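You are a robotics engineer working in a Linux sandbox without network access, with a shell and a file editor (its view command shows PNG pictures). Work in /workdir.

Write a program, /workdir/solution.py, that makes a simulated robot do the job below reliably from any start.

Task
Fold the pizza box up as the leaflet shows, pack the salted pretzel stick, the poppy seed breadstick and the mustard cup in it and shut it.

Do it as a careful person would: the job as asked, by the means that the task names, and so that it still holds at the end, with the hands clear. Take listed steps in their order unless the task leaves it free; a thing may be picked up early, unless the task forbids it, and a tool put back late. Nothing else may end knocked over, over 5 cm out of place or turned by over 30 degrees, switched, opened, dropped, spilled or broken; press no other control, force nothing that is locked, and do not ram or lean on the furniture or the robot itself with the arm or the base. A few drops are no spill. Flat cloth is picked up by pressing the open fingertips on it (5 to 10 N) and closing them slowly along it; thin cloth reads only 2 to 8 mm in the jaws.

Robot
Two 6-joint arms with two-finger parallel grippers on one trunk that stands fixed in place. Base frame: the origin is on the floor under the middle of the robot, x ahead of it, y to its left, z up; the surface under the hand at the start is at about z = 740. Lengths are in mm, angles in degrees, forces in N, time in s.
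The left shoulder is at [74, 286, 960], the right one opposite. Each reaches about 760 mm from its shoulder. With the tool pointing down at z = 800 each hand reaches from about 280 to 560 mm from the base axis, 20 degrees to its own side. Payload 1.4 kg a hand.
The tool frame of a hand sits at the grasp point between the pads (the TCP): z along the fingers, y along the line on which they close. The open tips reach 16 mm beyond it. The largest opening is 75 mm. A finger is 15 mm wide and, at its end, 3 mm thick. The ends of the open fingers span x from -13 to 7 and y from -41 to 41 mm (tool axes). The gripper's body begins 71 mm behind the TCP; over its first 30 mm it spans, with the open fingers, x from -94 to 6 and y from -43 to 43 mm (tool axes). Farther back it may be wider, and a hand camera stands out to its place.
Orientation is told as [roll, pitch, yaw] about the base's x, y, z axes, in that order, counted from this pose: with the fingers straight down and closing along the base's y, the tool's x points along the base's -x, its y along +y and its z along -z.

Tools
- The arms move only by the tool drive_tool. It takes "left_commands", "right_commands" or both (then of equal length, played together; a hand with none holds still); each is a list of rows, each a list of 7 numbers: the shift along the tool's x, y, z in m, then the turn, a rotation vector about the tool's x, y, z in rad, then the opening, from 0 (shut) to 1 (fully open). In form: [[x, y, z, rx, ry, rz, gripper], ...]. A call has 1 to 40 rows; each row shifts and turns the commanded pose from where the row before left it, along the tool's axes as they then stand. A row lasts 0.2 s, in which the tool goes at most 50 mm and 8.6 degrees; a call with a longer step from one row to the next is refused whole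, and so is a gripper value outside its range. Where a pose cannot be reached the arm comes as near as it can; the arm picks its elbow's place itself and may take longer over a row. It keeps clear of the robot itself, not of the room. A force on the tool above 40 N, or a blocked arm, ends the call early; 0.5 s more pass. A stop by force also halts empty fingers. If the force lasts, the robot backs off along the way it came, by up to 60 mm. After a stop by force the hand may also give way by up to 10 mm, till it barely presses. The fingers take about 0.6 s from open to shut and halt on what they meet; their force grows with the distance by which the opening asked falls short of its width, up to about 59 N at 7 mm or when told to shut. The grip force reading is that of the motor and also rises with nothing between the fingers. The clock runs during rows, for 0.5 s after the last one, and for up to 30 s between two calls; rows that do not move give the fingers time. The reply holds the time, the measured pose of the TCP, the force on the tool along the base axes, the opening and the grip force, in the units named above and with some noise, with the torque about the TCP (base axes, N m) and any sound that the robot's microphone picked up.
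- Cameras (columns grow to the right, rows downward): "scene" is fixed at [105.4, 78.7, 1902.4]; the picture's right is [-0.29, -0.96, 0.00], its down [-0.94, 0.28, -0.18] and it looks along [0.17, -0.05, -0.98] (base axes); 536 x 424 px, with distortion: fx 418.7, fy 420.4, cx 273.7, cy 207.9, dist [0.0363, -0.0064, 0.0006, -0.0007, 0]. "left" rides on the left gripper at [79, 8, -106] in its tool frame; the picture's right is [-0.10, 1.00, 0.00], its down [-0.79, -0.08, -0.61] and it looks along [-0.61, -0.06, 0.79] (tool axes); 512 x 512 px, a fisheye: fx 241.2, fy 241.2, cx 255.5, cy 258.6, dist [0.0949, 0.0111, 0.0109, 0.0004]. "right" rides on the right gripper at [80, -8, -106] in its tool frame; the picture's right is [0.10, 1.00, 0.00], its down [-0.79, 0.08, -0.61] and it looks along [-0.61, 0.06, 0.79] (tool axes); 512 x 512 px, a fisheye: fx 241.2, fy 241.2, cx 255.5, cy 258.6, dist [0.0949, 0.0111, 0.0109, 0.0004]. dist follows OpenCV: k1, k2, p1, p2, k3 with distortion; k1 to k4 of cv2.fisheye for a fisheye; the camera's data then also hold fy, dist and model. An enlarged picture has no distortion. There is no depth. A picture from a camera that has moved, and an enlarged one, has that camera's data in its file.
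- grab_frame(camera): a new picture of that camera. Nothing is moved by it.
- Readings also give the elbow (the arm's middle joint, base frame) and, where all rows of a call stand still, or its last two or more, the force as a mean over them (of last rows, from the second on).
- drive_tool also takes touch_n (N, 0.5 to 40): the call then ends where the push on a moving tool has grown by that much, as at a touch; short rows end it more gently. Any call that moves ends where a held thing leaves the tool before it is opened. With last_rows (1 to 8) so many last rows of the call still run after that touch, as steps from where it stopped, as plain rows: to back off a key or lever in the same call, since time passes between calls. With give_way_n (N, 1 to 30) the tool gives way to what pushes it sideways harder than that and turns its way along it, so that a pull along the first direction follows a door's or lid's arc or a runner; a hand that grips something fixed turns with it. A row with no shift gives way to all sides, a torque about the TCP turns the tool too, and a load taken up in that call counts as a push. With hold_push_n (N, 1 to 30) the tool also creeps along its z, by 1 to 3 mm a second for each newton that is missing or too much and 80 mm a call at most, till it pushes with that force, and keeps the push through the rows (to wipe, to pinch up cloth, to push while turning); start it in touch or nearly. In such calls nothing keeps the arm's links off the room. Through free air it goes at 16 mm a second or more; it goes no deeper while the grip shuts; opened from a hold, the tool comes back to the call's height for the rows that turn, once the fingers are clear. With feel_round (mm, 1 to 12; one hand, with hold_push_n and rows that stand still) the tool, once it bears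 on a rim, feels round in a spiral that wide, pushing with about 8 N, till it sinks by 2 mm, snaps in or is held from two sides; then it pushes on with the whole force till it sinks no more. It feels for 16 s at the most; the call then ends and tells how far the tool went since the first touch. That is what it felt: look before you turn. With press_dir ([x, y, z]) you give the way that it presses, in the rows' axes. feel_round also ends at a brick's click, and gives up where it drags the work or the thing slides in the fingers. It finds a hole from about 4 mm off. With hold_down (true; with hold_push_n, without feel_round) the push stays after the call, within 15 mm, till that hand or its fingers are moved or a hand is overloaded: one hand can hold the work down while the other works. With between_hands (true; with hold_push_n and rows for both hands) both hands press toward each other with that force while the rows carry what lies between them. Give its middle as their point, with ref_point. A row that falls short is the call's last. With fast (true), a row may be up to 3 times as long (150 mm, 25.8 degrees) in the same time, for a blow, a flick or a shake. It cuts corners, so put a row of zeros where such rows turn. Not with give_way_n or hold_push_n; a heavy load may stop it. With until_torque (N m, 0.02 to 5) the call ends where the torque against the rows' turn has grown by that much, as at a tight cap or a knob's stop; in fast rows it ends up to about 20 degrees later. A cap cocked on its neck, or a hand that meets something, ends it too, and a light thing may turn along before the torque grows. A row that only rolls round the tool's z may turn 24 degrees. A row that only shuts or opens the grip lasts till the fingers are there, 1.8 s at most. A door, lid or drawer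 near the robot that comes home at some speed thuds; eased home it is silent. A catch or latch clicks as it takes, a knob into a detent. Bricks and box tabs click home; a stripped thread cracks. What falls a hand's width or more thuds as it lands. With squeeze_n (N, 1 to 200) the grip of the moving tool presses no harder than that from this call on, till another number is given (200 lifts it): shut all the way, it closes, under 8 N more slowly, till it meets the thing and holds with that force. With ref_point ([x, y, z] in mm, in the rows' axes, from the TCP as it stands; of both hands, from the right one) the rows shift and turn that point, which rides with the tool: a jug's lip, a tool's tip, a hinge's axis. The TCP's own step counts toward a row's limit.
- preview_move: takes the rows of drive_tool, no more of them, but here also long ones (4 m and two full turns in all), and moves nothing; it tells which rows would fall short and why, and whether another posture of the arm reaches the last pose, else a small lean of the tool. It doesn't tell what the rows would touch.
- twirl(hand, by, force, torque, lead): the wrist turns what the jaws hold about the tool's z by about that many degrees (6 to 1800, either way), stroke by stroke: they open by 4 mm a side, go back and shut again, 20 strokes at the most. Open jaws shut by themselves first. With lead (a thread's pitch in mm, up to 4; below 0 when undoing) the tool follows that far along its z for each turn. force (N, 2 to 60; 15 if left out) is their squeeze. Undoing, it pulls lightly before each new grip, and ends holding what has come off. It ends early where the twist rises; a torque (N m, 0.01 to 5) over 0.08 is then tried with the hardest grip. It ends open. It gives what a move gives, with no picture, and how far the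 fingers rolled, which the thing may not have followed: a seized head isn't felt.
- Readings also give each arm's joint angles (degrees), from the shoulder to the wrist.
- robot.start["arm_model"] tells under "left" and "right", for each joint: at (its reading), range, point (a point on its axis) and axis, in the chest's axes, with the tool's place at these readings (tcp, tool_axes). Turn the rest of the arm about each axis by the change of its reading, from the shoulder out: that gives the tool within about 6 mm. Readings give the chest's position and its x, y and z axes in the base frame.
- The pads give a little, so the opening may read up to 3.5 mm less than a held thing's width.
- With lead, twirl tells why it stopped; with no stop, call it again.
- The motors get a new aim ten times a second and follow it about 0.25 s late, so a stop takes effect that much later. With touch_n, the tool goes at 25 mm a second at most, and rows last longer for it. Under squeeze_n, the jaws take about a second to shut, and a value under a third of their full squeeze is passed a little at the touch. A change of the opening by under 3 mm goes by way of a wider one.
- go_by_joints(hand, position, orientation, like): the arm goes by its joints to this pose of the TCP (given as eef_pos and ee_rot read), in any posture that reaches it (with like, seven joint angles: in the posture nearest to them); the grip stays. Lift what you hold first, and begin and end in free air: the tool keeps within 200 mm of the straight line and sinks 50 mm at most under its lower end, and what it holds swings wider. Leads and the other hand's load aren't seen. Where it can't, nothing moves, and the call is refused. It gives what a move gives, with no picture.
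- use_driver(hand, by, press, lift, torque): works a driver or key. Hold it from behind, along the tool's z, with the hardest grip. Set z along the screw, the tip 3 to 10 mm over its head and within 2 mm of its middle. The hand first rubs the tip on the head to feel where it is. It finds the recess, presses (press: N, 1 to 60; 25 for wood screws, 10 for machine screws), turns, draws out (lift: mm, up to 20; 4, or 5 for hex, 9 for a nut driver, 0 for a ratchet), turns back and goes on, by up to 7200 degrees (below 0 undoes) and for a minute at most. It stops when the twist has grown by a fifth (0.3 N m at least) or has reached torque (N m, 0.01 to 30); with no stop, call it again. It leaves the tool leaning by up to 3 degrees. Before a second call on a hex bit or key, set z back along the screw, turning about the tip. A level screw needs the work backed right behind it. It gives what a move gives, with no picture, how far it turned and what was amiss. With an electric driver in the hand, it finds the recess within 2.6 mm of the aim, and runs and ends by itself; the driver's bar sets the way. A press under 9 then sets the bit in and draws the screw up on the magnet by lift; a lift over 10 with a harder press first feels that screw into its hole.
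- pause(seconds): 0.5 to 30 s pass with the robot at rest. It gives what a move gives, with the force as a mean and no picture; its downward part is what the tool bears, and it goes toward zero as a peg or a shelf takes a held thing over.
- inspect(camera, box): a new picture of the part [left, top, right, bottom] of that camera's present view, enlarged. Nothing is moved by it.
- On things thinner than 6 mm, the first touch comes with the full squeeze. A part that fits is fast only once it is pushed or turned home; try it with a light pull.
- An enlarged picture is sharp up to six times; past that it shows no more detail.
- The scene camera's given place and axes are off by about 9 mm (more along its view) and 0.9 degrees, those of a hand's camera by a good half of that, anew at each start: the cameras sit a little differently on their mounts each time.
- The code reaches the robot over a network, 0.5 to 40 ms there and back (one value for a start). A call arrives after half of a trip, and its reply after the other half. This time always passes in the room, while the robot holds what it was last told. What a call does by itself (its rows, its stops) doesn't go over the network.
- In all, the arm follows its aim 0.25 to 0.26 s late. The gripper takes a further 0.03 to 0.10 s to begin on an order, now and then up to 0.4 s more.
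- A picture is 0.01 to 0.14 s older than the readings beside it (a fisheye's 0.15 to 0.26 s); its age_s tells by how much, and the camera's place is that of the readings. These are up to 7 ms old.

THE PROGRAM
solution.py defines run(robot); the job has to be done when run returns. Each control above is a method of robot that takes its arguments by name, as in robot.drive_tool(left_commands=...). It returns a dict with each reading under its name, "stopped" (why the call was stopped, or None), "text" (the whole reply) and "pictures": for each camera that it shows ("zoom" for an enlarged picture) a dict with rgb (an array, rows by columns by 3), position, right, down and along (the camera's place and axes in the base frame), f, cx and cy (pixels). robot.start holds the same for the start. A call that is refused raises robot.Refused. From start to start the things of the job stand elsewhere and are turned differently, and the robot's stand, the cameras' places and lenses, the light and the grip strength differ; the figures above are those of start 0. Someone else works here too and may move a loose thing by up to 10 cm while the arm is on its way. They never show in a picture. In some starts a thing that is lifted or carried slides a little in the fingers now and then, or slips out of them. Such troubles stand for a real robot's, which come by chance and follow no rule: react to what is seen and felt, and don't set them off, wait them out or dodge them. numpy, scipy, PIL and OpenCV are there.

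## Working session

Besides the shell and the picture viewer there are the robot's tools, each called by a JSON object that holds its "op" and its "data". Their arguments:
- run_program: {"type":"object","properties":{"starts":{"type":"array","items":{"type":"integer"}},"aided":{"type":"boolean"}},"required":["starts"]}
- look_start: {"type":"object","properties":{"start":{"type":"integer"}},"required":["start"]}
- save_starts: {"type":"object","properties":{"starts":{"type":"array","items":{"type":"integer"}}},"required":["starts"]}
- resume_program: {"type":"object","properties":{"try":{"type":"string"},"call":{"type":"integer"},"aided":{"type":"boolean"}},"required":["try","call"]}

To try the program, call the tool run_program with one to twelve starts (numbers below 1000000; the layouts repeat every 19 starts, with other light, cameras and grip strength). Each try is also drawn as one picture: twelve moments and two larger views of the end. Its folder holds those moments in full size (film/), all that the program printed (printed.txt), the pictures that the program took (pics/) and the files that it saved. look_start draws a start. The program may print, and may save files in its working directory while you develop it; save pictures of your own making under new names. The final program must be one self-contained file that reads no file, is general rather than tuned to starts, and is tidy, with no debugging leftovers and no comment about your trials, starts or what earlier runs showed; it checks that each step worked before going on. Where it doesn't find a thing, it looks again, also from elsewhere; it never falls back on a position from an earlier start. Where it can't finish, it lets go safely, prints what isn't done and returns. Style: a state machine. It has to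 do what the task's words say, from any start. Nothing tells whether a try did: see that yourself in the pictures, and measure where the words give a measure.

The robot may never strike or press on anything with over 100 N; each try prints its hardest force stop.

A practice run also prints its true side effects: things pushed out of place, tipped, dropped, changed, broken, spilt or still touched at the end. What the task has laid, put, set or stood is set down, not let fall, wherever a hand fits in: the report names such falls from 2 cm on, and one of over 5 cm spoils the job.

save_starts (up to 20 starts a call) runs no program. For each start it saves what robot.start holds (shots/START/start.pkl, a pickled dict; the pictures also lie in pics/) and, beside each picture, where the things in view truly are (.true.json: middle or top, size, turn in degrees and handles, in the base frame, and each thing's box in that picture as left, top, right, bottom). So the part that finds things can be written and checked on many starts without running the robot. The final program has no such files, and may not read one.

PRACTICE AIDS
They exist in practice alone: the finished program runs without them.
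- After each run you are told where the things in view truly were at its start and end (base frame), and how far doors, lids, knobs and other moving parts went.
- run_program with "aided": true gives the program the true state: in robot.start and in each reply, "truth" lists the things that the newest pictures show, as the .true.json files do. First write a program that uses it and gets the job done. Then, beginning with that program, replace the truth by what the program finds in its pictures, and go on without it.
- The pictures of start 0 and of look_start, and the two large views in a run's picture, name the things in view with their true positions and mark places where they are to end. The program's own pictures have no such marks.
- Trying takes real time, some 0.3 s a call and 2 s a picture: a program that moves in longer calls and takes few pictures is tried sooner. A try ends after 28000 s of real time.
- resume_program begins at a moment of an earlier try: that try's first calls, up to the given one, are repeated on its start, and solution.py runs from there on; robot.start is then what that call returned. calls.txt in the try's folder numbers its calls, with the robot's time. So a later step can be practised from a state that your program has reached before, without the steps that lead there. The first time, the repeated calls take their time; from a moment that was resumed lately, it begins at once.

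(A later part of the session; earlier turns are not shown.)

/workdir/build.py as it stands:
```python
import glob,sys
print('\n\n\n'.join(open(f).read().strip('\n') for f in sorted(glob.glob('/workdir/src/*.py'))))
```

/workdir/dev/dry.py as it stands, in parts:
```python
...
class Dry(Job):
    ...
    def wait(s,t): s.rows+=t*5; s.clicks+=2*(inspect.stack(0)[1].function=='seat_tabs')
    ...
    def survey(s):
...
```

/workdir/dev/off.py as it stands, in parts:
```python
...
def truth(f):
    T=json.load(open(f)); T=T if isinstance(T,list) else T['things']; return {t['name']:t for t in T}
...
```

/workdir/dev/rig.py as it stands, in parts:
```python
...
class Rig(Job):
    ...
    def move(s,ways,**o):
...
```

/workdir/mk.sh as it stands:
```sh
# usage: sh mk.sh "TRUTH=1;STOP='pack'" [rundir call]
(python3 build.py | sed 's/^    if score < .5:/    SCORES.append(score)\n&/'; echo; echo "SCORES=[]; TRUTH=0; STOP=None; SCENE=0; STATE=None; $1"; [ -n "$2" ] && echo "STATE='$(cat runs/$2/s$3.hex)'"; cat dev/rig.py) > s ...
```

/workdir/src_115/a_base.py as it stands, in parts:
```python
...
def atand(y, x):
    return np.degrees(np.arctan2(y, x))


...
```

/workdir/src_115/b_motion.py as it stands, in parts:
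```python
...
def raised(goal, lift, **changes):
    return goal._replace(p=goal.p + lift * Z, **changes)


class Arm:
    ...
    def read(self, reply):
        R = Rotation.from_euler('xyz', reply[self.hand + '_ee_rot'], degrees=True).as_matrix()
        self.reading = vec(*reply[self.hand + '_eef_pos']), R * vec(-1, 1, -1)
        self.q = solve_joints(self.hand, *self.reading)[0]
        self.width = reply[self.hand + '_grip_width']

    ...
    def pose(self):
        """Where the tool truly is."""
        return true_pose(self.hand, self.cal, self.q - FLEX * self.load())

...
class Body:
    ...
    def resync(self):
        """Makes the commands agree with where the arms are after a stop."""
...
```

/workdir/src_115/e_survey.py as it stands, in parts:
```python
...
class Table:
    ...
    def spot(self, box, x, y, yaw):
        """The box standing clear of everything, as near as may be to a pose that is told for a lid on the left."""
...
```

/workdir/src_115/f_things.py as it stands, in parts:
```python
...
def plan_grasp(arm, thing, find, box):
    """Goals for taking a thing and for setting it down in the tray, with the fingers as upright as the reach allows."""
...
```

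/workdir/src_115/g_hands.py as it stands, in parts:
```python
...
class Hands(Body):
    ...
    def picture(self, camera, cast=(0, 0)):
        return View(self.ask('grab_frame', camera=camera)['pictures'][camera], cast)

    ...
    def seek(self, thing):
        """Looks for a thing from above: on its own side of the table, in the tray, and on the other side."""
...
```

View /workdir/m.png

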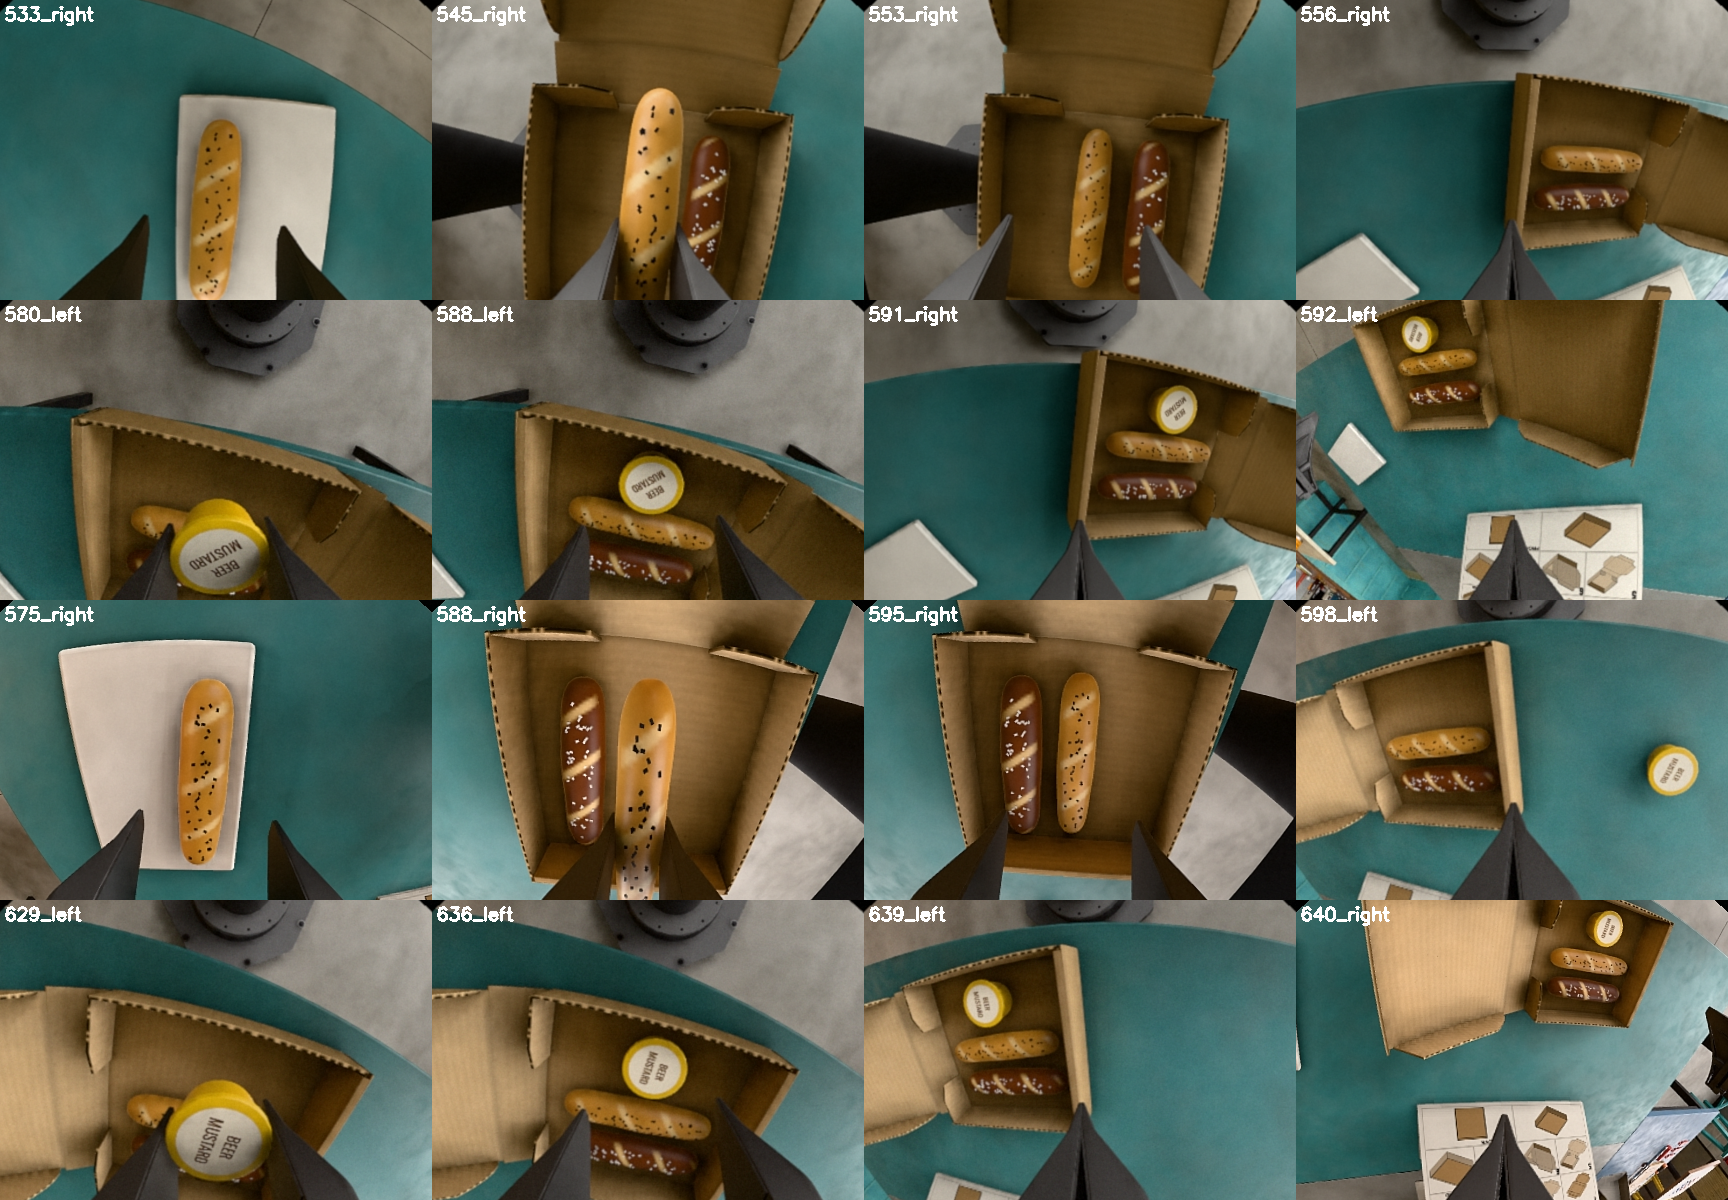

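{"op": "resume_program", "data": {"try": "115_start105", "call": 493}}

```text
start 105: the program ran to its end; ended at 678 s after 0 calls; force stops 0; side effects: snack poppy is still touched; picture: runs/116_start105/film.png
truly, at the start (base frame, mm): pizza box middle [449.0, -63.0, 741.0], turned -14.0 degrees; salted pretzel stick middle [525.0, -443.0, 766.0], turned 113.0 degrees; pizza box inside top [449.0, -61.0, 743.0], turned -14.0 degrees; poppy seed breadstick middle [590.0, -417.0, 766.0], turned 108.0 degrees; mustard cup middle [461.0, 394.0, 755.0], turned -53.0 degrees; pizza box left back ear middle [361.0, 90.0, 741.0], turned to 0.0 degrees (shut 90.0, open 0.0); pizza box left side middle [330.0, -33.0, 741.0], turned to 0.0 degrees (shut 90.0, open 0.0); pizza box left lid wing middle [402.0, 209.0, 741.0], turned to 0.0 degrees (shut 90.0, open 0.0); pizza box back wall middle [480.0, 60.0, 741.0], turned to -0.0 degrees (shut 90.0, open 0.0); pizza box left front ear middle [300.0, -157.0, 741.0], turned to -0.0 degrees (shut 90.0, open 0.0); pizza box lid middle [510.0, 179.0, 741.0], turned to 0.0 degrees (shut 90.0, open 0.0); pizza box front wall middle [418.0, -186.0, 741.0], turned to -0.0 degrees (shut 90.0, open 0.0); pizza box wall top middle [411.0, -214.0, 741.0], turned to -0.0 degrees (shut 90.0, open 0.0); white serving board middle [557.0, -430.0, 746.0], turned 21.0 degrees; pizza box right back ear middle [598.0, 30.0, 741.0], turned to 0.0 degrees (shut 90.0, open 0.0); pizza box inner wall middle [404.0, -242.0, 741.0], turned to 0.0 degrees (shut 90.0, open 0.0)
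truly, at the end (base frame, mm): pizza box middle [380.0, -64.0, 741.0], turned -6.0 degrees; salted pretzel stick middle [427.0, -64.0, 757.0], turned -95.0 degrees; pizza box inside top [380.0, -62.0, 743.0], turned -6.0 degrees; poppy seed breadstick middle [589.0, -417.0, 839.0], turned 107.0 degrees; mustard cup middle [461.0, 394.0, 755.0], turned -53.0 degrees; white serving board middle [557.0, -430.0, 746.0], turned 21.0 degrees; pizza box right front ear middle [437.0, -168.0, 767.0], turned to 89.6 degrees (shut 90.0, open 0.0); pizza box lid flap middle [410.0, 243.0, 885.0], turned to 69.7 degrees (shut 90.0, open 0.0); pizza box wall top middle [370.0, -162.0, 793.0], turned to 89.3 degrees (shut 90.0, open 0.0); pizza box front wall middle [370.0, -165.0, 767.0], turned to 89.4 degrees (shut 90.0, open 0.0); pizza box inner wall middle [371.0, -158.0, 767.0], turned to 89.9 degrees (shut 90.0, open 0.0); pizza box right side middle [476.0, -73.0, 767.0], turned to 89.3 degrees (shut 90.0, open 0.0); pizza box left lid wing middle [309.0, 166.0, 835.0], turned to 88.3 degrees (shut 90.0, open 0.0); pizza box left front ear middle [303.0, -155.0, 767.0], turned to 89.6 degrees (shut 90.0, open 0.0); pizza box lid middle [402.0, 164.0, 816.0], turned to -1.0 degrees (shut 90.0, open 0.0)
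truly, parts that move: pizza box left back ear turns from 90 (shut) to 0 (open) degrees: 0 at the start, -2.7 to 156.2 on the way, 91.6 at the end; pizza box left side turns from 90 (shut) to 0 (open) degrees: 0 at the start, 0 to 135.8 on the way, 89.3 at the end; pizza box left lid wing turns from 90 (shut) to 0 (open) degrees: 0 at the start, 0 to 149.5 on the way, 88.3 at the end; pizza box back wall turns from 90 (shut) to 0 (open) degrees: -0 at the start, -3.5 to 37.3 on the way, 31 at the end; pizza box left front ear turns from 90 (shut) to 0 (open) degrees: -0 at the start, -2.7 to 139 on the way, 89.6 at the end; pizza box lid turns from 90 (shut) to 0 (open) degrees: 0 at the start, -2 to 11.7 on the way, -1 at the end; pizza box front wall turns from 90 (shut) to 0 (open) degrees: -0 at the start, -0 to 92.6 on the way, 89.4 at the end; pizza box wall top turns from 90 (shut) to 0 (open) degrees: -0 at the start, -0 to 97 on the way, 89.3 at the end
time: 678.2 | left_eef_pos: [231.6, 479.0, 1032.2] | left_ee_rot: [2.2, -0.5, 29.1] | left_ft_force: [1.8, 0.6, 1.2] | left_grip_width: 74.8 | left_joint angles: [-42.5, 4.0, 0.0, 88.4, 86.6, 92.0, -13.4] | right_eef_pos: [592.5, -406.2, 843.6] | right_ee_rot: [1.4, 25.1, 112.8] | right_ft_force: [-9.1, -1.5, -1.0] | right_grip_width: 29.6 | right_joint angles: [-0.3, 55.4, 0.0, 62.5, 53.1, 113.6, -114.6] | right joints allow a turn about the tool's z of: [60.0, 0.0]
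```

{"op": "resume_program", "data": {"try": "115_start110", "call": 532}}

```text
start 110: the program ran to its end; ended at 712 s after 0 calls; force stops 1, the hardest at 40 N; side effects: snack poppy broken; snack poppy is still touched; picture: runs/117_start110/film.png
truly, at the start (base frame, mm): pizza box middle [506.0, 108.0, 741.0], turned 180.0 degrees; salted pretzel stick middle [477.0, -492.0, 766.0], turned 171.0 degrees; pizza box inside top [506.0, 106.0, 743.0], turned 180.0 degrees; poppy seed breadstick middle [491.0, -424.0, 766.0], turned 166.0 degrees; mustard cup middle [382.0, 333.0, 755.0], turned -12.0 degrees; pizza box right lid wing middle [393.0, -144.0, 741.0], turned to 0.0 degrees (shut 90.0, open 0.0); pizza box right back ear middle [384.0, -18.0, 741.0], turned to 0.0 degrees (shut 90.0, open 0.0); pizza box right front ear middle [384.0, 236.0, 741.0], turned to -0.0 degrees (shut 90.0, open 0.0); pizza box lid middle [505.0, -141.0, 741.0], turned to 0.0 degrees (shut 90.0, open 0.0); pizza box inner wall middle [506.0, 293.0, 741.0], turned to 0.0 degrees (shut 90.0, open 0.0); pizza box lid flap middle [505.0, -259.0, 741.0], turned to 0.0 degrees (shut 90.0, open 0.0); pizza box wall top middle [506.0, 264.0, 741.0], turned to -0.0 degrees (shut 90.0, open 0.0); pizza box back wall middle [506.0, -19.0, 741.0], turned to -0.0 degrees (shut 90.0, open 0.0); pizza box front wall middle [506.0, 235.0, 741.0], turned to -0.0 degrees (shut 90.0, open 0.0); pizza box right side middle [384.0, 108.0, 741.0], turned to 0.0 degrees (shut 90.0, open 0.0); pizza box left lid wing middle [618.0, -145.0, 741.0], turned to 0.0 degrees (shut 90.0, open 0.0)
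truly, at the end (base frame, mm): pizza box middle [382.0, 59.0, 741.0], turned -175.0 degrees; salted pretzel stick middle [430.0, 67.0, 757.0], turned -85.0 degrees; pizza box inside top [383.0, 57.0, 743.0], turned -175.0 degrees; poppy seed breadstick middle [495.0, -422.0, 837.0], turned 166.0 degrees; mustard cup middle [382.0, 333.0, 755.0], turned -12.0 degrees; white serving board middle [484.0, -457.0, 746.0], turned 79.0 degrees; pizza box lid flap middle [411.0, -251.0, 882.0], turned to 69.7 degrees (shut 90.0, open 0.0); pizza box left lid wing middle [495.0, -155.0, 834.0], turned to 88.2 degrees (shut 90.0, open 0.0); pizza box lid middle [404.0, -170.0, 814.0], turned to -1.2 degrees (shut 90.0, open 0.0); pizza box right lid wing middle [311.0, -172.0, 834.0], turned to 88.4 degrees (shut 90.0, open 0.0); pizza box back wall middle [394.0, -64.0, 754.0], turned to 30.3 degrees (shut 90.0, open 0.0); pizza box left back ear middle [460.0, -32.0, 767.0], turned to 90.5 degrees (shut 90.0, open 0.0); pizza box right back ear middle [324.0, -46.0, 767.0], turned to 89.0 degrees (shut 90.0, open 0.0); pizza box wall top middle [373.0, 157.0, 793.0], turned to 88.2 degrees (shut 90.0, open 0.0); pizza box right front ear middle [306.0, 151.0, 767.0], turned to 89.6 degrees (shut 90.0, open 0.0); pizza box front wall middle [373.0, 160.0, 767.0], turned to 89.4 degrees (shut 90.0, open 0.0)
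truly, parts that move: pizza box right lid wing turns from 90 (shut) to 0 (open) degrees: 0 at the start, -0.3 to 149.9 on the way, 88.4 at the end; pizza box right back ear turns from 90 (shut) to 0 (open) degrees: 0 at the start, -3.3 to 152.1 on the way, 89 at the end; pizza box right front ear turns from 90 (shut) to 0 (open) degrees: -0 at the start, -3.3 to 139.3 on the way, 89.6 at the end; pizza box lid turns from 90 (shut) to 0 (open) degrees: 0 at the start, -2 to 12 on the way, -1.2 at the end; pizza box inner wall turns from 90 (shut) to 0 (open) degrees: 0 at the start, 0 to 108.6 on the way, 91 at the end; pizza box lid flap turns from 90 (shut) to 0 (open) degrees: 0 at the start, -20.6 to 119.2 on the way, 69.7 at the end; pizza box wall top turns from 90 (shut) to 0 (open) degrees: -0 at the start, -0 to 96.3 on the way, 88.2 at the end; pizza box back wall turns from 90 (shut) to 0 (open) degrees: -0 at the start, -3.5 to 36.7 on the way, 30.3 at the end
time: 712.0 | left_eef_pos: [230.8, 477.4, 1032.0] | left_ee_rot: [1.8, -3.1, 31.3] | left_ft_force: [0.5, 0.1, -0.2] | left_grip_width: 75.0 | left_joint angles: [-43.2, 1.7, 0.0, 90.6, 84.4, 91.1, -11.9] | right_eef_pos: [495.5, -424.8, 839.2] | right_ee_rot: [0.3, -1.5, -14.4] | right_ft_force: [-10.0, 2.6, -2.5] | right_grip_width: 26.3 | right_joint angles: [-16.0, 56.4, 0.0, 53.3, 68.9, 89.6, -1.5] | right joints allow a turn about the tool's z of: [120.0, -120.0] | stops so far: 1, the hardest at 40 N
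```

```bash
cd /workdir && cat > dev/probe.py <<'E'
def run(robot):
    print(' | '.join(l for l in robot.start['text'].split('\n') if not any(w in l for w in ('chest','elbow','joint','left_'))))
E
cp dev/probe.py solution.py; for r in runs/105_start* runs/114_start*; do grep -E "pick_up r|put_down r|ferry r|open_and r" $r/log.txt | sed -E 's/.* (pick_up|put_down|ferry|open_and) .* w([0-9.]+).*/\2/' | xargs; done; grep -E "pick_up r|put_down r|ferry r|open_and r" runs/114_start102/log.txt
```

```text
59.4 31.2 31.4 31.4 31.4 47.3 75.0 59.5 30.2 30.2 30.2 30.2 47.2 75.0
58.8 31.1 31.1 31.1 31.1 47.0 74.7 59.2 31.1 31.1 31.1 31.1 47.0 75.1
59.0 30.5 30.7 30.7 30.7 46.6 74.6 59.3 30.0 29.8 29.8 29.8 46.8 74.9
58.5 31.4 31.4 31.4 31.4 47.4 75.1 58.5 31.1 31.1 31.1 31.1 47.4 75.1
58.7 30.8 30.8 30.8 30.8 46.8 74.8 58.8 29.9 29.9 29.9 29.9 46.9 75.0
58.9 29.9 29.9 29.9 29.9 46.9 75.0 59.1 30.8 30.8 30.8 30.8 46.7 74.8
59.4 31.3 31.3 31.3 31.3 47.2 75.0 59.0 30.9 31.1 31.1 31.1 47.0 75.0
59.4 31.0 31.0 31.0 31.0 47.0 75.1 59.4 31.3 31.3 31.3 31.3 47.3 75.1
58.6 31.3 31.3 31.3 31.3 47.2 75.0 59.2 31.1 31.1 31.1 31.1 47.0 75.0
59.0 31.0 31.1 31.1 31.1 47.2 75.1 59.0 29.9 29.9 29.9 29.9 47.0 74.9
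58.9 31.4 31.4 31.4 31.4 46.6 74.5 59.0 31.0 31.0 31.0 31.0 47.0 75.0
59.0 31.0 31.0 31.0 31.0 47.2 74.9 59.4 31.3 31.3 31.3 31.3 47.2 74.9
58.8 30.7 30.7 30.7 30.7 46.8 74.9 59.0 30.0 29.8 29.8 29.8 46.8 74.6
 1027 pick_up r(-106 590 16) L(6 -2 2) F(1 -1 1)4 w59.0 
 1029 pick_up r(-106 589 14) L(6 0 3) F(1 -1 2)1 w31.0 
 1031 pick_up r(-102 592 89) L(2 -3 -1) F(1 0 -1)2 w31.0 
 1035 ferry r(47 1 84) L(2 0 4) F(0 0 2)7 w31.0 
 1039 put_down r(46 2 4) L(4 -1 4) F(0 0 2)14 w31.0 
 1041 open_and r(47 3 5) L(3 -2 4) F(0 0 1)1 w47.2 
 1043 open_and r(50 0 100) L(0 1 -2) F(0 0 0)4 w74.9 
 1067 pick_up r(-165 561 15) L(4 -1 2) F(0 0 1)3 w59.4 
 1069 pick_up r(-165 560 13) L(3 0 3) F(0 0 2)1 w31.3 
 1071 pick_up r(-163 564 86) L(2 -3 1) F(0 -1 0)3 w31.3 
 1075 ferry r(-3 5 82) L(4 -2 5) F(0 0 3)2 w31.3 
 1079 put_down r(-1 3 4) L(2 -1 4) F(0 0 1)2 w31.3 
 1081 open_and r(-1 3 4) L(2 0 4) F(0 0 1)1 w47.2 
 1083 open_and r(1 1 100) L(0 1 -2) F(0 0 -1)1 w74.9 
```

{"op": "resume_program", "data": {"try": "115_start110", "call": 530}}

```text
start 110: the program ran to its end; ended at 710 s after 0 calls; force stops 1, the hardest at 40 N; side effects: snack poppy broken; snack board is still touched; snack poppy is still touched; picture: runs/118_start110/film.png
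truly, at the start (base frame, mm): pizza box middle [506.0, 108.0, 741.0], turned 180.0 degrees; salted pretzel stick middle [477.0, -492.0, 766.0], turned 171.0 degrees; pizza box inside top [506.0, 106.0, 743.0], turned 180.0 degrees; poppy seed breadstick middle [491.0, -424.0, 766.0], turned 166.0 degrees; mustard cup middle [382.0, 333.0, 755.0], turned -12.0 degrees; pizza box right lid wing middle [393.0, -144.0, 741.0], turned to 0.0 degrees (shut 90.0, open 0.0); pizza box right back ear middle [384.0, -18.0, 741.0], turned to 0.0 degrees (shut 90.0, open 0.0); pizza box right front ear middle [384.0, 236.0, 741.0], turned to -0.0 degrees (shut 90.0, open 0.0); pizza box lid middle [505.0, -141.0, 741.0], turned to 0.0 degrees (shut 90.0, open 0.0); pizza box inner wall middle [506.0, 293.0, 741.0], turned to 0.0 degrees (shut 90.0, open 0.0); pizza box lid flap middle [505.0, -259.0, 741.0], turned to 0.0 degrees (shut 90.0, open 0.0); pizza box wall top middle [506.0, 264.0, 741.0], turned to -0.0 degrees (shut 90.0, open 0.0); pizza box back wall middle [506.0, -19.0, 741.0], turned to -0.0 degrees (shut 90.0, open 0.0); pizza box front wall middle [506.0, 235.0, 741.0], turned to -0.0 degrees (shut 90.0, open 0.0); pizza box right side middle [384.0, 108.0, 741.0], turned to 0.0 degrees (shut 90.0, open 0.0); pizza box left lid wing middle [618.0, -145.0, 741.0], turned to 0.0 degrees (shut 90.0, open 0.0)
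truly, at the end (base frame, mm): pizza box middle [382.0, 59.0, 741.0], turned -175.0 degrees; salted pretzel stick middle [430.0, 67.0, 757.0], turned -85.0 degrees; pizza box inside top [383.0, 57.0, 743.0], turned -175.0 degrees; poppy seed breadstick middle [491.0, -422.0, 766.0], turned 166.0 degrees; mustard cup middle [382.0, 333.0, 755.0], turned -12.0 degrees; white serving board middle [484.0, -457.0, 746.0], turned 79.0 degrees; pizza box lid flap middle [411.0, -251.0, 882.0], turned to 69.7 degrees (shut 90.0, open 0.0); pizza box lid middle [404.0, -170.0, 814.0], turned to -1.2 degrees (shut 90.0, open 0.0); pizza box left lid wing middle [495.0, -155.0, 834.0], turned to 88.2 degrees (shut 90.0, open 0.0); pizza box right lid wing middle [311.0, -172.0, 834.0], turned to 88.4 degrees (shut 90.0, open 0.0); pizza box back wall middle [394.0, -64.0, 754.0], turned to 30.3 degrees (shut 90.0, open 0.0); pizza box left back ear middle [460.0, -32.0, 767.0], turned to 90.5 degrees (shut 90.0, open 0.0); pizza box right back ear middle [324.0, -46.0, 767.0], turned to 89.0 degrees (shut 90.0, open 0.0); pizza box wall top middle [373.0, 157.0, 793.0], turned to 88.2 degrees (shut 90.0, open 0.0); pizza box right front ear middle [306.0, 151.0, 767.0], turned to 89.6 degrees (shut 90.0, open 0.0); pizza box front wall middle [373.0, 160.0, 767.0], turned to 89.4 degrees (shut 90.0, open 0.0)
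truly, parts that move: pizza box right lid wing turns from 90 (shut) to 0 (open) degrees: 0 at the start, -0.3 to 149.9 on the way, 88.4 at the end; pizza box right back ear turns from 90 (shut) to 0 (open) degrees: 0 at the start, -3.3 to 152.1 on the way, 89 at the end; pizza box right front ear turns from 90 (shut) to 0 (open) degrees: -0 at the start, -3.3 to 139.3 on the way, 89.6 at the end; pizza box lid turns from 90 (shut) to 0 (open) degrees: 0 at the start, -2 to 12 on the way, -1.2 at the end; pizza box inner wall turns from 90 (shut) to 0 (open) degrees: 0 at the start, 0 to 108.6 on the way, 91 at the end; pizza box lid flap turns from 90 (shut) to 0 (open) degrees: 0 at the start, -20.6 to 119.2 on the way, 69.7 at the end; pizza box wall top turns from 90 (shut) to 0 (open) degrees: -0 at the start, -0 to 96.3 on the way, 88.2 at the end; pizza box back wall turns from 90 (shut) to 0 (open) degrees: -0 at the start, -3.5 to 36.7 on the way, 30.3 at the end
time: 710.2 | right_eef_pos: [492.6, -424.8, 768.0] | right_ee_rot: [0.1, -1.0, -14.4] | right_ft_force: [-2.9, 0.4, -0.6] | right_mean force: [-2.89, 0.67, 1.06] | right_wrist_torque: [0.04, -0.06, 0.06] | right_grip_width: 26.6 | right_grasp_force: 8.7 | stops so far: 1, the hardest at 40 N
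```

{"op": "resume_program", "data": {"try": "115_start105", "call": 501}}

```text
start 105: the program ran to its end; ended at 691 s after 0 calls; force stops 0; side effects: snack poppy broken; snack poppy is still touched; snack box roll is still touched; picture: runs/119_start105/film.png
truly, at the start (base frame, mm): pizza box middle [449.0, -63.0, 741.0], turned -14.0 degrees; salted pretzel stick middle [525.0, -443.0, 766.0], turned 113.0 degrees; pizza box inside top [449.0, -61.0, 743.0], turned -14.0 degrees; poppy seed breadstick middle [590.0, -417.0, 766.0], turned 108.0 degrees; mustard cup middle [461.0, 394.0, 755.0], turned -53.0 degrees; pizza box left back ear middle [361.0, 90.0, 741.0], turned to 0.0 degrees (shut 90.0, open 0.0); pizza box left side middle [330.0, -33.0, 741.0], turned to 0.0 degrees (shut 90.0, open 0.0); pizza box left lid wing middle [402.0, 209.0, 741.0], turned to 0.0 degrees (shut 90.0, open 0.0); pizza box back wall middle [480.0, 60.0, 741.0], turned to -0.0 degrees (shut 90.0, open 0.0); pizza box left front ear middle [300.0, -157.0, 741.0], turned to -0.0 degrees (shut 90.0, open 0.0); pizza box lid middle [510.0, 179.0, 741.0], turned to 0.0 degrees (shut 90.0, open 0.0); pizza box front wall middle [418.0, -186.0, 741.0], turned to -0.0 degrees (shut 90.0, open 0.0); pizza box wall top middle [411.0, -214.0, 741.0], turned to -0.0 degrees (shut 90.0, open 0.0); white serving board middle [557.0, -430.0, 746.0], turned 21.0 degrees; pizza box right back ear middle [598.0, 30.0, 741.0], turned to 0.0 degrees (shut 90.0, open 0.0); pizza box inner wall middle [404.0, -242.0, 741.0], turned to 0.0 degrees (shut 90.0, open 0.0)
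truly, at the end (base frame, mm): pizza box middle [380.0, -64.0, 741.0], turned -6.0 degrees; salted pretzel stick middle [427.0, -64.0, 757.0], turned -95.0 degrees; pizza box inside top [380.0, -62.0, 743.0], turned -6.0 degrees; poppy seed breadstick middle [380.0, -55.0, 780.0], turned -96.0 degrees; mustard cup middle [461.0, 394.0, 755.0], turned -53.0 degrees; pizza box left side middle [284.0, -54.0, 767.0], turned to 89.3 degrees (shut 90.0, open 0.0); pizza box inner wall middle [371.0, -158.0, 767.0], turned to 89.9 degrees (shut 90.0, open 0.0); pizza box right side middle [476.0, -73.0, 767.0], turned to 89.3 degrees (shut 90.0, open 0.0); pizza box wall top middle [370.0, -161.0, 792.0], turned to 89.3 degrees (shut 90.0, open 0.0); pizza box front wall middle [370.0, -165.0, 767.0], turned to 90.5 degrees (shut 90.0, open 0.0); pizza box right back ear middle [457.0, 25.0, 767.0], turned to 94.2 degrees (shut 90.0, open 0.0); pizza box left back ear middle [321.0, 40.0, 767.0], turned to 91.6 degrees (shut 90.0, open 0.0); pizza box back wall middle [392.0, 59.0, 755.0], turned to 31.0 degrees (shut 90.0, open 0.0); pizza box lid middle [402.0, 164.0, 816.0], turned to -1.1 degrees (shut 90.0, open 0.0); pizza box left lid wing middle [309.0, 166.0, 835.0], turned to 88.3 degrees (shut 90.0, open 0.0); pizza box right lid wing middle [494.0, 148.0, 835.0], turned to 87.9 degrees (shut 90.0, open 0.0)
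truly, parts that move: pizza box left back ear turns from 90 (shut) to 0 (open) degrees: 0 at the start, 0 to 91.6 on the way, 91.6 at the end; pizza box left side turns from 90 (shut) to 0 (open) degrees: 0 at the start, 0 to 89.3 on the way, 89.3 at the end; pizza box left lid wing turns from 90 (shut) to 0 (open) degrees: 0 at the start, 0 to 88.3 on the way, 88.3 at the end; pizza box back wall turns from 90 (shut) to 0 (open) degrees: -0 at the start, -0 to 31 on the way, 31 at the end; pizza box left front ear turns from 90 (shut) to 0 (open) degrees: -0 at the start, -0 to -0 on the way, -0 at the end; pizza box lid turns from 90 (shut) to 0 (open) degrees: 0 at the start, -1.1 to 0 on the way, -1.1 at the end; pizza box front wall turns from 90 (shut) to 0 (open) degrees: -0 at the start, -0 to 90.5 on the way, 90.5 at the end; pizza box wall top turns from 90 (shut) to 0 (open) degrees: -0 at the start, -0 to 89.3 on the way, 89.3 at the end
time: 691.1 | right_eef_pos: [378.6, -60.0, 781.9] | right_ee_rot: [-2.9, 23.9, -92.3] | right_ft_force: [-10.2, -3.8, 19.6] | right_wrist_torque: [-1.95, -0.74, -0.75] | right_grip_width: 25.1 | right_grasp_force: 13.4
```

```bash
cd /workdir && cat > solution.py <<'E'
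def run(robot):
    def d(rows,**k):
        r=robot.drive_tool(right_commands=rows,**k); print(r['time'],r['right_eef_pos'][2],r['right_grip_width'],r['right_grasp_force'],r['right_ft_force'][2],r['stopped']); return r
    s=robot.start; print(s['time'],s['right_eef_pos'],s['right_grip_width'],s['right_grasp_force'],s['right_ft_force'])
    d([[0,0,-.007,0,0,0,0]]+[[0,0,0,0,0,0,0]]*2,squeeze_n=4)
E
```

```text
(no output)
```

{"op": "resume_program", "data": {"try": "115_start110", "call": 528}}

```text
start 110: the program ran to its end; ended at 708 s after 1 calls; force stops 1, the hardest at 40 N; side effects: snack poppy is still touched; picture: runs/120_start110/film.png
truly, at the start (base frame, mm): pizza box middle [506.0, 108.0, 741.0], turned 180.0 degrees; salted pretzel stick middle [477.0, -492.0, 766.0], turned 171.0 degrees; pizza box inside top [506.0, 106.0, 743.0], turned 180.0 degrees; poppy seed breadstick middle [491.0, -424.0, 766.0], turned 166.0 degrees; mustard cup middle [382.0, 333.0, 755.0], turned -12.0 degrees; pizza box right lid wing middle [393.0, -144.0, 741.0], turned to 0.0 degrees (shut 90.0, open 0.0); pizza box right back ear middle [384.0, -18.0, 741.0], turned to 0.0 degrees (shut 90.0, open 0.0); pizza box right front ear middle [384.0, 236.0, 741.0], turned to -0.0 degrees (shut 90.0, open 0.0); pizza box lid middle [505.0, -141.0, 741.0], turned to 0.0 degrees (shut 90.0, open 0.0); pizza box inner wall middle [506.0, 293.0, 741.0], turned to 0.0 degrees (shut 90.0, open 0.0); pizza box lid flap middle [505.0, -259.0, 741.0], turned to 0.0 degrees (shut 90.0, open 0.0); pizza box wall top middle [506.0, 264.0, 741.0], turned to -0.0 degrees (shut 90.0, open 0.0); pizza box back wall middle [506.0, -19.0, 741.0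], turned to -0.0 degrees (shut 90.0, open 0.0); pizza box front wall middle [506.0, 235.0, 741.0], turned to -0.0 degrees (shut 90.0, open 0.0); pizza box right side middle [384.0, 108.0, 741.0], turned to 0.0 degrees (shut 90.0, open 0.0); pizza box left lid wing middle [618.0, -145.0, 741.0], turned to 0.0 degrees (shut 90.0, open 0.0)
truly, at the end (base frame, mm): pizza box middle [382.0, 59.0, 741.0], turned -175.0 degrees; salted pretzel stick middle [430.0, 67.0, 757.0], turned -85.0 degrees; pizza box inside top [383.0, 57.0, 743.0], turned -175.0 degrees; poppy seed breadstick middle [492.0, -421.0, 766.0], turned 167.0 degrees; mustard cup middle [382.0, 333.0, 755.0], turned -12.0 degrees; white serving board middle [484.0, -458.0, 746.0], turned 79.0 degrees; pizza box lid flap middle [411.0, -251.0, 882.0], turned to 69.7 degrees (shut 90.0, open 0.0); pizza box lid middle [404.0, -170.0, 814.0], turned to -1.2 degrees (shut 90.0, open 0.0); pizza box left lid wing middle [495.0, -155.0, 834.0], turned to 88.2 degrees (shut 90.0, open 0.0); pizza box right lid wing middle [311.0, -172.0, 834.0], turned to 88.4 degrees (shut 90.0, open 0.0); pizza box back wall middle [394.0, -64.0, 754.0], turned to 30.3 degrees (shut 90.0, open 0.0); pizza box left back ear middle [460.0, -32.0, 767.0], turned to 90.5 degrees (shut 90.0, open 0.0); pizza box right back ear middle [324.0, -46.0, 767.0], turned to 89.0 degrees (shut 90.0, open 0.0); pizza box wall top middle [373.0, 157.0, 793.0], turned to 88.2 degrees (shut 90.0, open 0.0); pizza box right front ear middle [306.0, 151.0, 767.0], turned to 89.6 degrees (shut 90.0, open 0.0); pizza box front wall middle [373.0, 160.0, 767.0], turned to 89.4 degrees (shut 90.0, open 0.0)
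truly, parts that move: pizza box right lid wing turns from 90 (shut) to 0 (open) degrees: 0 at the start, -0.3 to 149.9 on the way, 88.4 at the end; pizza box right back ear turns from 90 (shut) to 0 (open) degrees: 0 at the start, -3.3 to 152.1 on the way, 89 at the end; pizza box right front ear turns from 90 (shut) to 0 (open) degrees: -0 at the start, -3.3 to 139.3 on the way, 89.6 at the end; pizza box lid turns from 90 (shut) to 0 (open) degrees: 0 at the start, -2 to 12 on the way, -1.2 at the end; pizza box inner wall turns from 90 (shut) to 0 (open) degrees: 0 at the start, 0 to 108.6 on the way, 91 at the end; pizza box lid flap turns from 90 (shut) to 0 (open) degrees: 0 at the start, -20.6 to 119.2 on the way, 69.7 at the end; pizza box wall top turns from 90 (shut) to 0 (open) degrees: -0 at the start, -0 to 96.3 on the way, 88.2 at the end; pizza box back wall turns from 90 (shut) to 0 (open) degrees: -0 at the start, -3.5 to 36.7 on the way, 30.3 at the end
706.5 [492.9, -424.0, 768.0] 59.1 0.1 [-6.1, 1.6, 1.2]
708.2 770.7 35.3 5.8 1.2 None
```

```bash
cd /workdir && cat > solution.py <<'E'
def run(robot):
    t=[robot.start['time']]
    def d(rows,show=None,**k):
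        r=robot.drive_tool(right_commands=rows,**k)
        if show: print(show,'dt %.1f z %.1f w %.1f f %.1f'%(r['time']-t[0],r['right_eef_pos'][2],r['right_grip_width'],r['right_grasp_force']),r['stopped'] or '',end='; ')
        t[0]=r['time']; return r
    still=lambda w,n=3:[[0,0,0,0,0,0,w/75]]*n
    up=lambda mm:d([[0,0,-mm/1000,0,0,0,59/75]]+still(59,2))
    up(10)
    for k in range(5): d(still(0),'free4',squeeze_n=4); d(still(59))
    print()
    for f in 2,3,3: d(still(0),'free%d'%f,squeeze_n=f); d(still(59))
    print()
    for w in 36,34,32,30,29,28: d(still(w),'ask%d'%w,squeeze_n=4); d(still(59))
    print()
    up(-13)
    for w in 32,30,29: d(still(w),'low ask%d'%w,squeeze_n=4); d(still(59))
    print()
    for k in range(3): d(still(0),'low4',squeeze_n=4); d(still(59))
    up(-4)
    for k in range(3): d(still(0),'lower4',squeeze_n=4); d(still(59))
E
```

```text
(no output)
```

{"op": "resume_program", "data": {"try": "115_start110", "call": 528}}

```text
start 110: the program ran to its end; ended at 813 s after 49 calls; force stops 0; side effects: snack poppy broken; snack board is still touched; picture: runs/121_start110/film.png
truly, at the start (base frame, mm): pizza box middle [506.0, 108.0, 741.0], turned 180.0 degrees; salted pretzel stick middle [477.0, -492.0, 766.0], turned 171.0 degrees; pizza box inside top [506.0, 106.0, 743.0], turned 180.0 degrees; poppy seed breadstick middle [491.0, -424.0, 766.0], turned 166.0 degrees; mustard cup middle [382.0, 333.0, 755.0], turned -12.0 degrees; pizza box right lid wing middle [393.0, -144.0, 741.0], turned to 0.0 degrees (shut 90.0, open 0.0); pizza box right back ear middle [384.0, -18.0, 741.0], turned to 0.0 degrees (shut 90.0, open 0.0); pizza box right front ear middle [384.0, 236.0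, 741.0], turned to -0.0 degrees (shut 90.0, open 0.0); pizza box lid middle [505.0, -141.0, 741.0], turned to 0.0 degrees (shut 90.0, open 0.0); pizza box inner wall middle [506.0, 293.0, 741.0], turned to 0.0 degrees (shut 90.0, open 0.0); pizza box lid flap middle [505.0, -259.0, 741.0], turned to 0.0 degrees (shut 90.0, open 0.0); pizza box wall top middle [506.0, 264.0, 741.0], turned to -0.0 degrees (shut 90.0, open 0.0); pizza box back wall middle [506.0, -19.0, 741.0], turned to -0.0 degrees (shut 90.0, open 0.0); pizza box front wall middle [506.0, 235.0, 741.0], turned to -0.0 degrees (shut 90.0, open 0.0); pizza box right side middle [384.0, 108.0, 741.0], turned to 0.0 degrees (shut 90.0, open 0.0); pizza box left lid wing middle [618.0, -145.0, 741.0], turned to 0.0 degrees (shut 90.0, open 0.0)
truly, at the end (base frame, mm): pizza box middle [382.0, 59.0, 741.0], turned -175.0 degrees; salted pretzel stick middle [430.0, 67.0, 757.0], turned -85.0 degrees; pizza box inside top [383.0, 57.0, 743.0], turned -175.0 degrees; poppy seed breadstick middle [493.0, -422.0, 766.0], turned 166.0 degrees; mustard cup middle [382.0, 333.0, 755.0], turned -12.0 degrees; white serving board middle [483.0, -460.0, 746.0], turned 78.0 degrees; pizza box lid flap middle [411.0, -251.0, 882.0], turned to 69.7 degrees (shut 90.0, open 0.0); pizza box lid middle [404.0, -170.0, 814.0], turned to -1.2 degrees (shut 90.0, open 0.0); pizza box left lid wing middle [495.0, -155.0, 834.0], turned to 88.2 degrees (shut 90.0, open 0.0); pizza box right lid wing middle [311.0, -172.0, 834.0], turned to 88.4 degrees (shut 90.0, open 0.0); pizza box back wall middle [394.0, -64.0, 754.0], turned to 30.3 degrees (shut 90.0, open 0.0); pizza box left back ear middle [460.0, -32.0, 767.0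], turned to 90.5 degrees (shut 90.0, open 0.0); pizza box right back ear middle [324.0, -46.0, 767.0], turned to 89.0 degrees (shut 90.0, open 0.0); pizza box wall top middle [373.0, 157.0, 793.0], turned to 88.2 degrees (shut 90.0, open 0.0); pizza box front wall middle [373.0, 160.0, 767.0], turned to 89.4 degrees (shut 90.0, open 0.0); pizza box inner wall middle [374.0, 153.0, 768.0], turned to 91.0 degrees (shut 90.0, open 0.0)
truly, parts that move: pizza box right lid wing turns from 90 (shut) to 0 (open) degrees: 0 at the start, 0 to 88.4 on the way, 88.4 at the end; pizza box right back ear turns from 90 (shut) to 0 (open) degrees: 0 at the start, 0 to 89 on the way, 89 at the end; pizza box right front ear turns from 90 (shut) to 0 (open) degrees: -0 at the start, -0 to -0 on the way, -0 at the end; pizza box lid turns from 90 (shut) to 0 (open) degrees: 0 at the start, -1.2 to 0 on the way, -1.2 at the end; pizza box inner wall turns from 90 (shut) to 0 (open) degrees: 0 at the start, 0 to 91 on the way, 91 at the end; pizza box lid flap turns from 90 (shut) to 0 (open) degrees: 0 at the start, 0 to 69.7 on the way, 69.7 at the end; pizza box wall top turns from 90 (shut) to 0 (open) degrees: -0 at the start, -0 to 88.2 on the way, 88.2 at the end; pizza box back wall turns from 90 (shut) to 0 (open) degrees: -0 at the start, -0 to 30.3 on the way, 30.3 at the end
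free4 dt 2.8 z 773.1 w 31.1 f 4.5 ; free4 dt 2.8 z 773.7 w 31.1 f 3.9 ; free4 dt 2.8 z 772.9 w 31.1 f 3.4 ; free4 dt 2.7 z 773.7 w 31.1 f 4.0 ; free4 dt 2.7 z 772.5 w 31.1 f 4.2 ; 
free2 dt 3.2 z 772.9 w 31.1 f 3.8 ; free3 dt 2.7 z 772.8 w 31.1 f 3.8 ; free3 dt 2.7 z 773.8 w 31.9 f 3.2 ; 
ask36 dt 2.9 z 773.7 w 36.1 f 0.2 ; ask34 dt 2.8 z 774.0 w 33.6 f 0.0 stopped in row 3 (right hand): the held thing left the tool; the commanded pose is now the measured one; ask32 dt 3.4 z 774.0 w 32.2 f 0.9 ; ask30 dt 2.9 z 773.8 w 28.0 f 3.4 ; ask29 dt 3.3 z 773.5 w 29.4 f 0.2 stopped in row 3 (right hand): the held thing left the tool; the commanded pose is now the measured one; ask28 dt 3.4 z 775.2 w 28.0 f 0.4 ; 
low ask32 dt 2.6 z 767.5 w 32.2 f 0.3 ; low ask30 dt 2.7 z 767.7 w 29.7 f 0.1 ; low ask29 dt 2.8 z 768.2 w 28.8 f 0.6 ; 
low4 dt 3.3 z 768.2 w 23.5 f 5.5 ; low4 dt 3.5 z 768.1 w 24.1 f 4.4 ; low4 dt 3.3 z 768.5 w 23.5 f 5.4 ; lower4 dt 3.9 z 767.2 w 22.7 f 7.2 ; lower4 dt 3.3 z 767.7 w 23.2 f 9.5 ; lower4 dt 3.4 z 767.9 w 22.7 f 6.6 ;
```

```bash
cd /workdir && cat > dev/leans.py <<'E'
import sys
sys.argv=['x']
exec(open('/workdir/dev/dry.py').read())
rng=np.random.default_rng(0)
def lean(g):
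    up=-g.R[2]; return round(atand(up[0],up[2])),round(np.degrees(np.arcsin(up[1])))
bad=tot=0
for n in range(19):
    d=Dry(n); d.survey(); box=d.table.spot(d.box,*PACK_SPOT); out=[]
    for t in THINGS:
        c=d.T[t.name]; arm=d.arms['left' if t is CUP else 'right']; f=Find(vec(*c['centre'][:2],c['foot_top_z'][0]),rz(c['yaw'])@X)
        try: out.append(lean(plan_grasp(arm,t,f,box)[0]))
        except GiveUp: out.append(None)
        for k in range(6):
            try: tot+=1; plan_grasp(arm,t,f._replace(foot=f.foot+rz(60*k)@X*70),box)
            except GiveUp: bad+=1
    print(n,out)
print(bad,tot)
E
python3 dev/leans.py
cat >> dev/rig.py <<'E'
def feel(s):
    def go():
        s.need_room=lambda p:None
        for thing in PRETZEL,POPPY:
            arm,find=s.seek(thing); pick,_=plan_grasp(arm,thing,find,s.table.spot(s.box,*PACK_SPOT))
            low=lambda:min((arm.pose()[0]+arm.pose()[1]@vec(x,y,TIP))[2] for x in(-3,5) for y in(-30,30))-find.foot[2]
            s.move({arm:[raised(pick,45,opening=59),raised(pick,5,opening=59)]}); a=low()
            s.move({arm:[raised(pick,-4.5,opening=59,force=-2.5*Z,at=TIP*Z)]*2}); e=low()
            t='%s lean %.0f free(9.5) %.1f touch %.1f'%(thing.name[:5],np.degrees(np.arccos(-pick.R[2,2])),a,e)
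            for h in (8,13) if thing is POPPY else (5,11):
                g=raised(pick,e+h-4.5); s.move({arm:[g._replace(opening=59)]*2}); b=low()-e; t0=s.reply['time']
                try:
                    s.move({arm:[g]*3},squeeze_n=4); t+=' | h%d(%.1f) dt%.1f w%.1f f%.1f'%(h,b,s.reply['time']-t0,arm.width,s.reply['right_grasp_force'])
                    s.move({arm:[raised(g,30,step=8),raised(g,70,step=20),raised(g,70,step=30)._replace(R=g.R@rz(0))]}); s.wait(3); s.picture('right'); c=s.truth[thing.name]; t+=' z%.0f tilt%.0f'%(c['centre'][2],c['tilt'])
                    s.move({arm:[raised(g,20,step=15),raised(g,2,step=5)]}); s.move({arm:[raised(g,2,opening=59)]*3})
                except Upset as u: t+=' SLIP'; s.resync()
            s.move({arm:[raised(g,90,opening=59)]},squeeze_n=200); print(t)
    s.fold_sides=go
E
sh mk.sh "SCENE=0;HOOK='feel(s)'"
```

```text
0 [(0, 0), (0, 0), (0, 0)]
1 [(0, 0), (0, 0), (0, 0)]
2 [(0, 0), (0, 0), (5, 0)]
3 [(0, 0), (0, 0), (0, 0)]
4 [(0, 0), (0, 0), (0, 0)]
5 [(0, 0), (0, 0), (10, 0)]
6 [(0, 0), (0, 0), (0, 0)]
7 [(15, 0), (0, 0), (0, 0)]
8 [(0, 0), (0, 0), (10, 0)]
9 [(0, 0), (0, 0), (0, 0)]
10 [(5, 0), (-10, 0), (0, 0)]
11 [(0, 0), (0, 0), (25, 0)]
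12 [(0, 0), (0, 0), (0, 0)]
13 [(0, 0), (10, 0), (20, 0)]
14 [(0, 0), (0, 0), (0, 0)]
15 [(15, 0), (0, 0), (0, 0)]
16 [(5, 0), (0, 0), (20, 0)]
17 [(15, 0), (0, 0), (0, 0)]
18 [(15, 0), (20, 0), (15, 0)]
1 342
```

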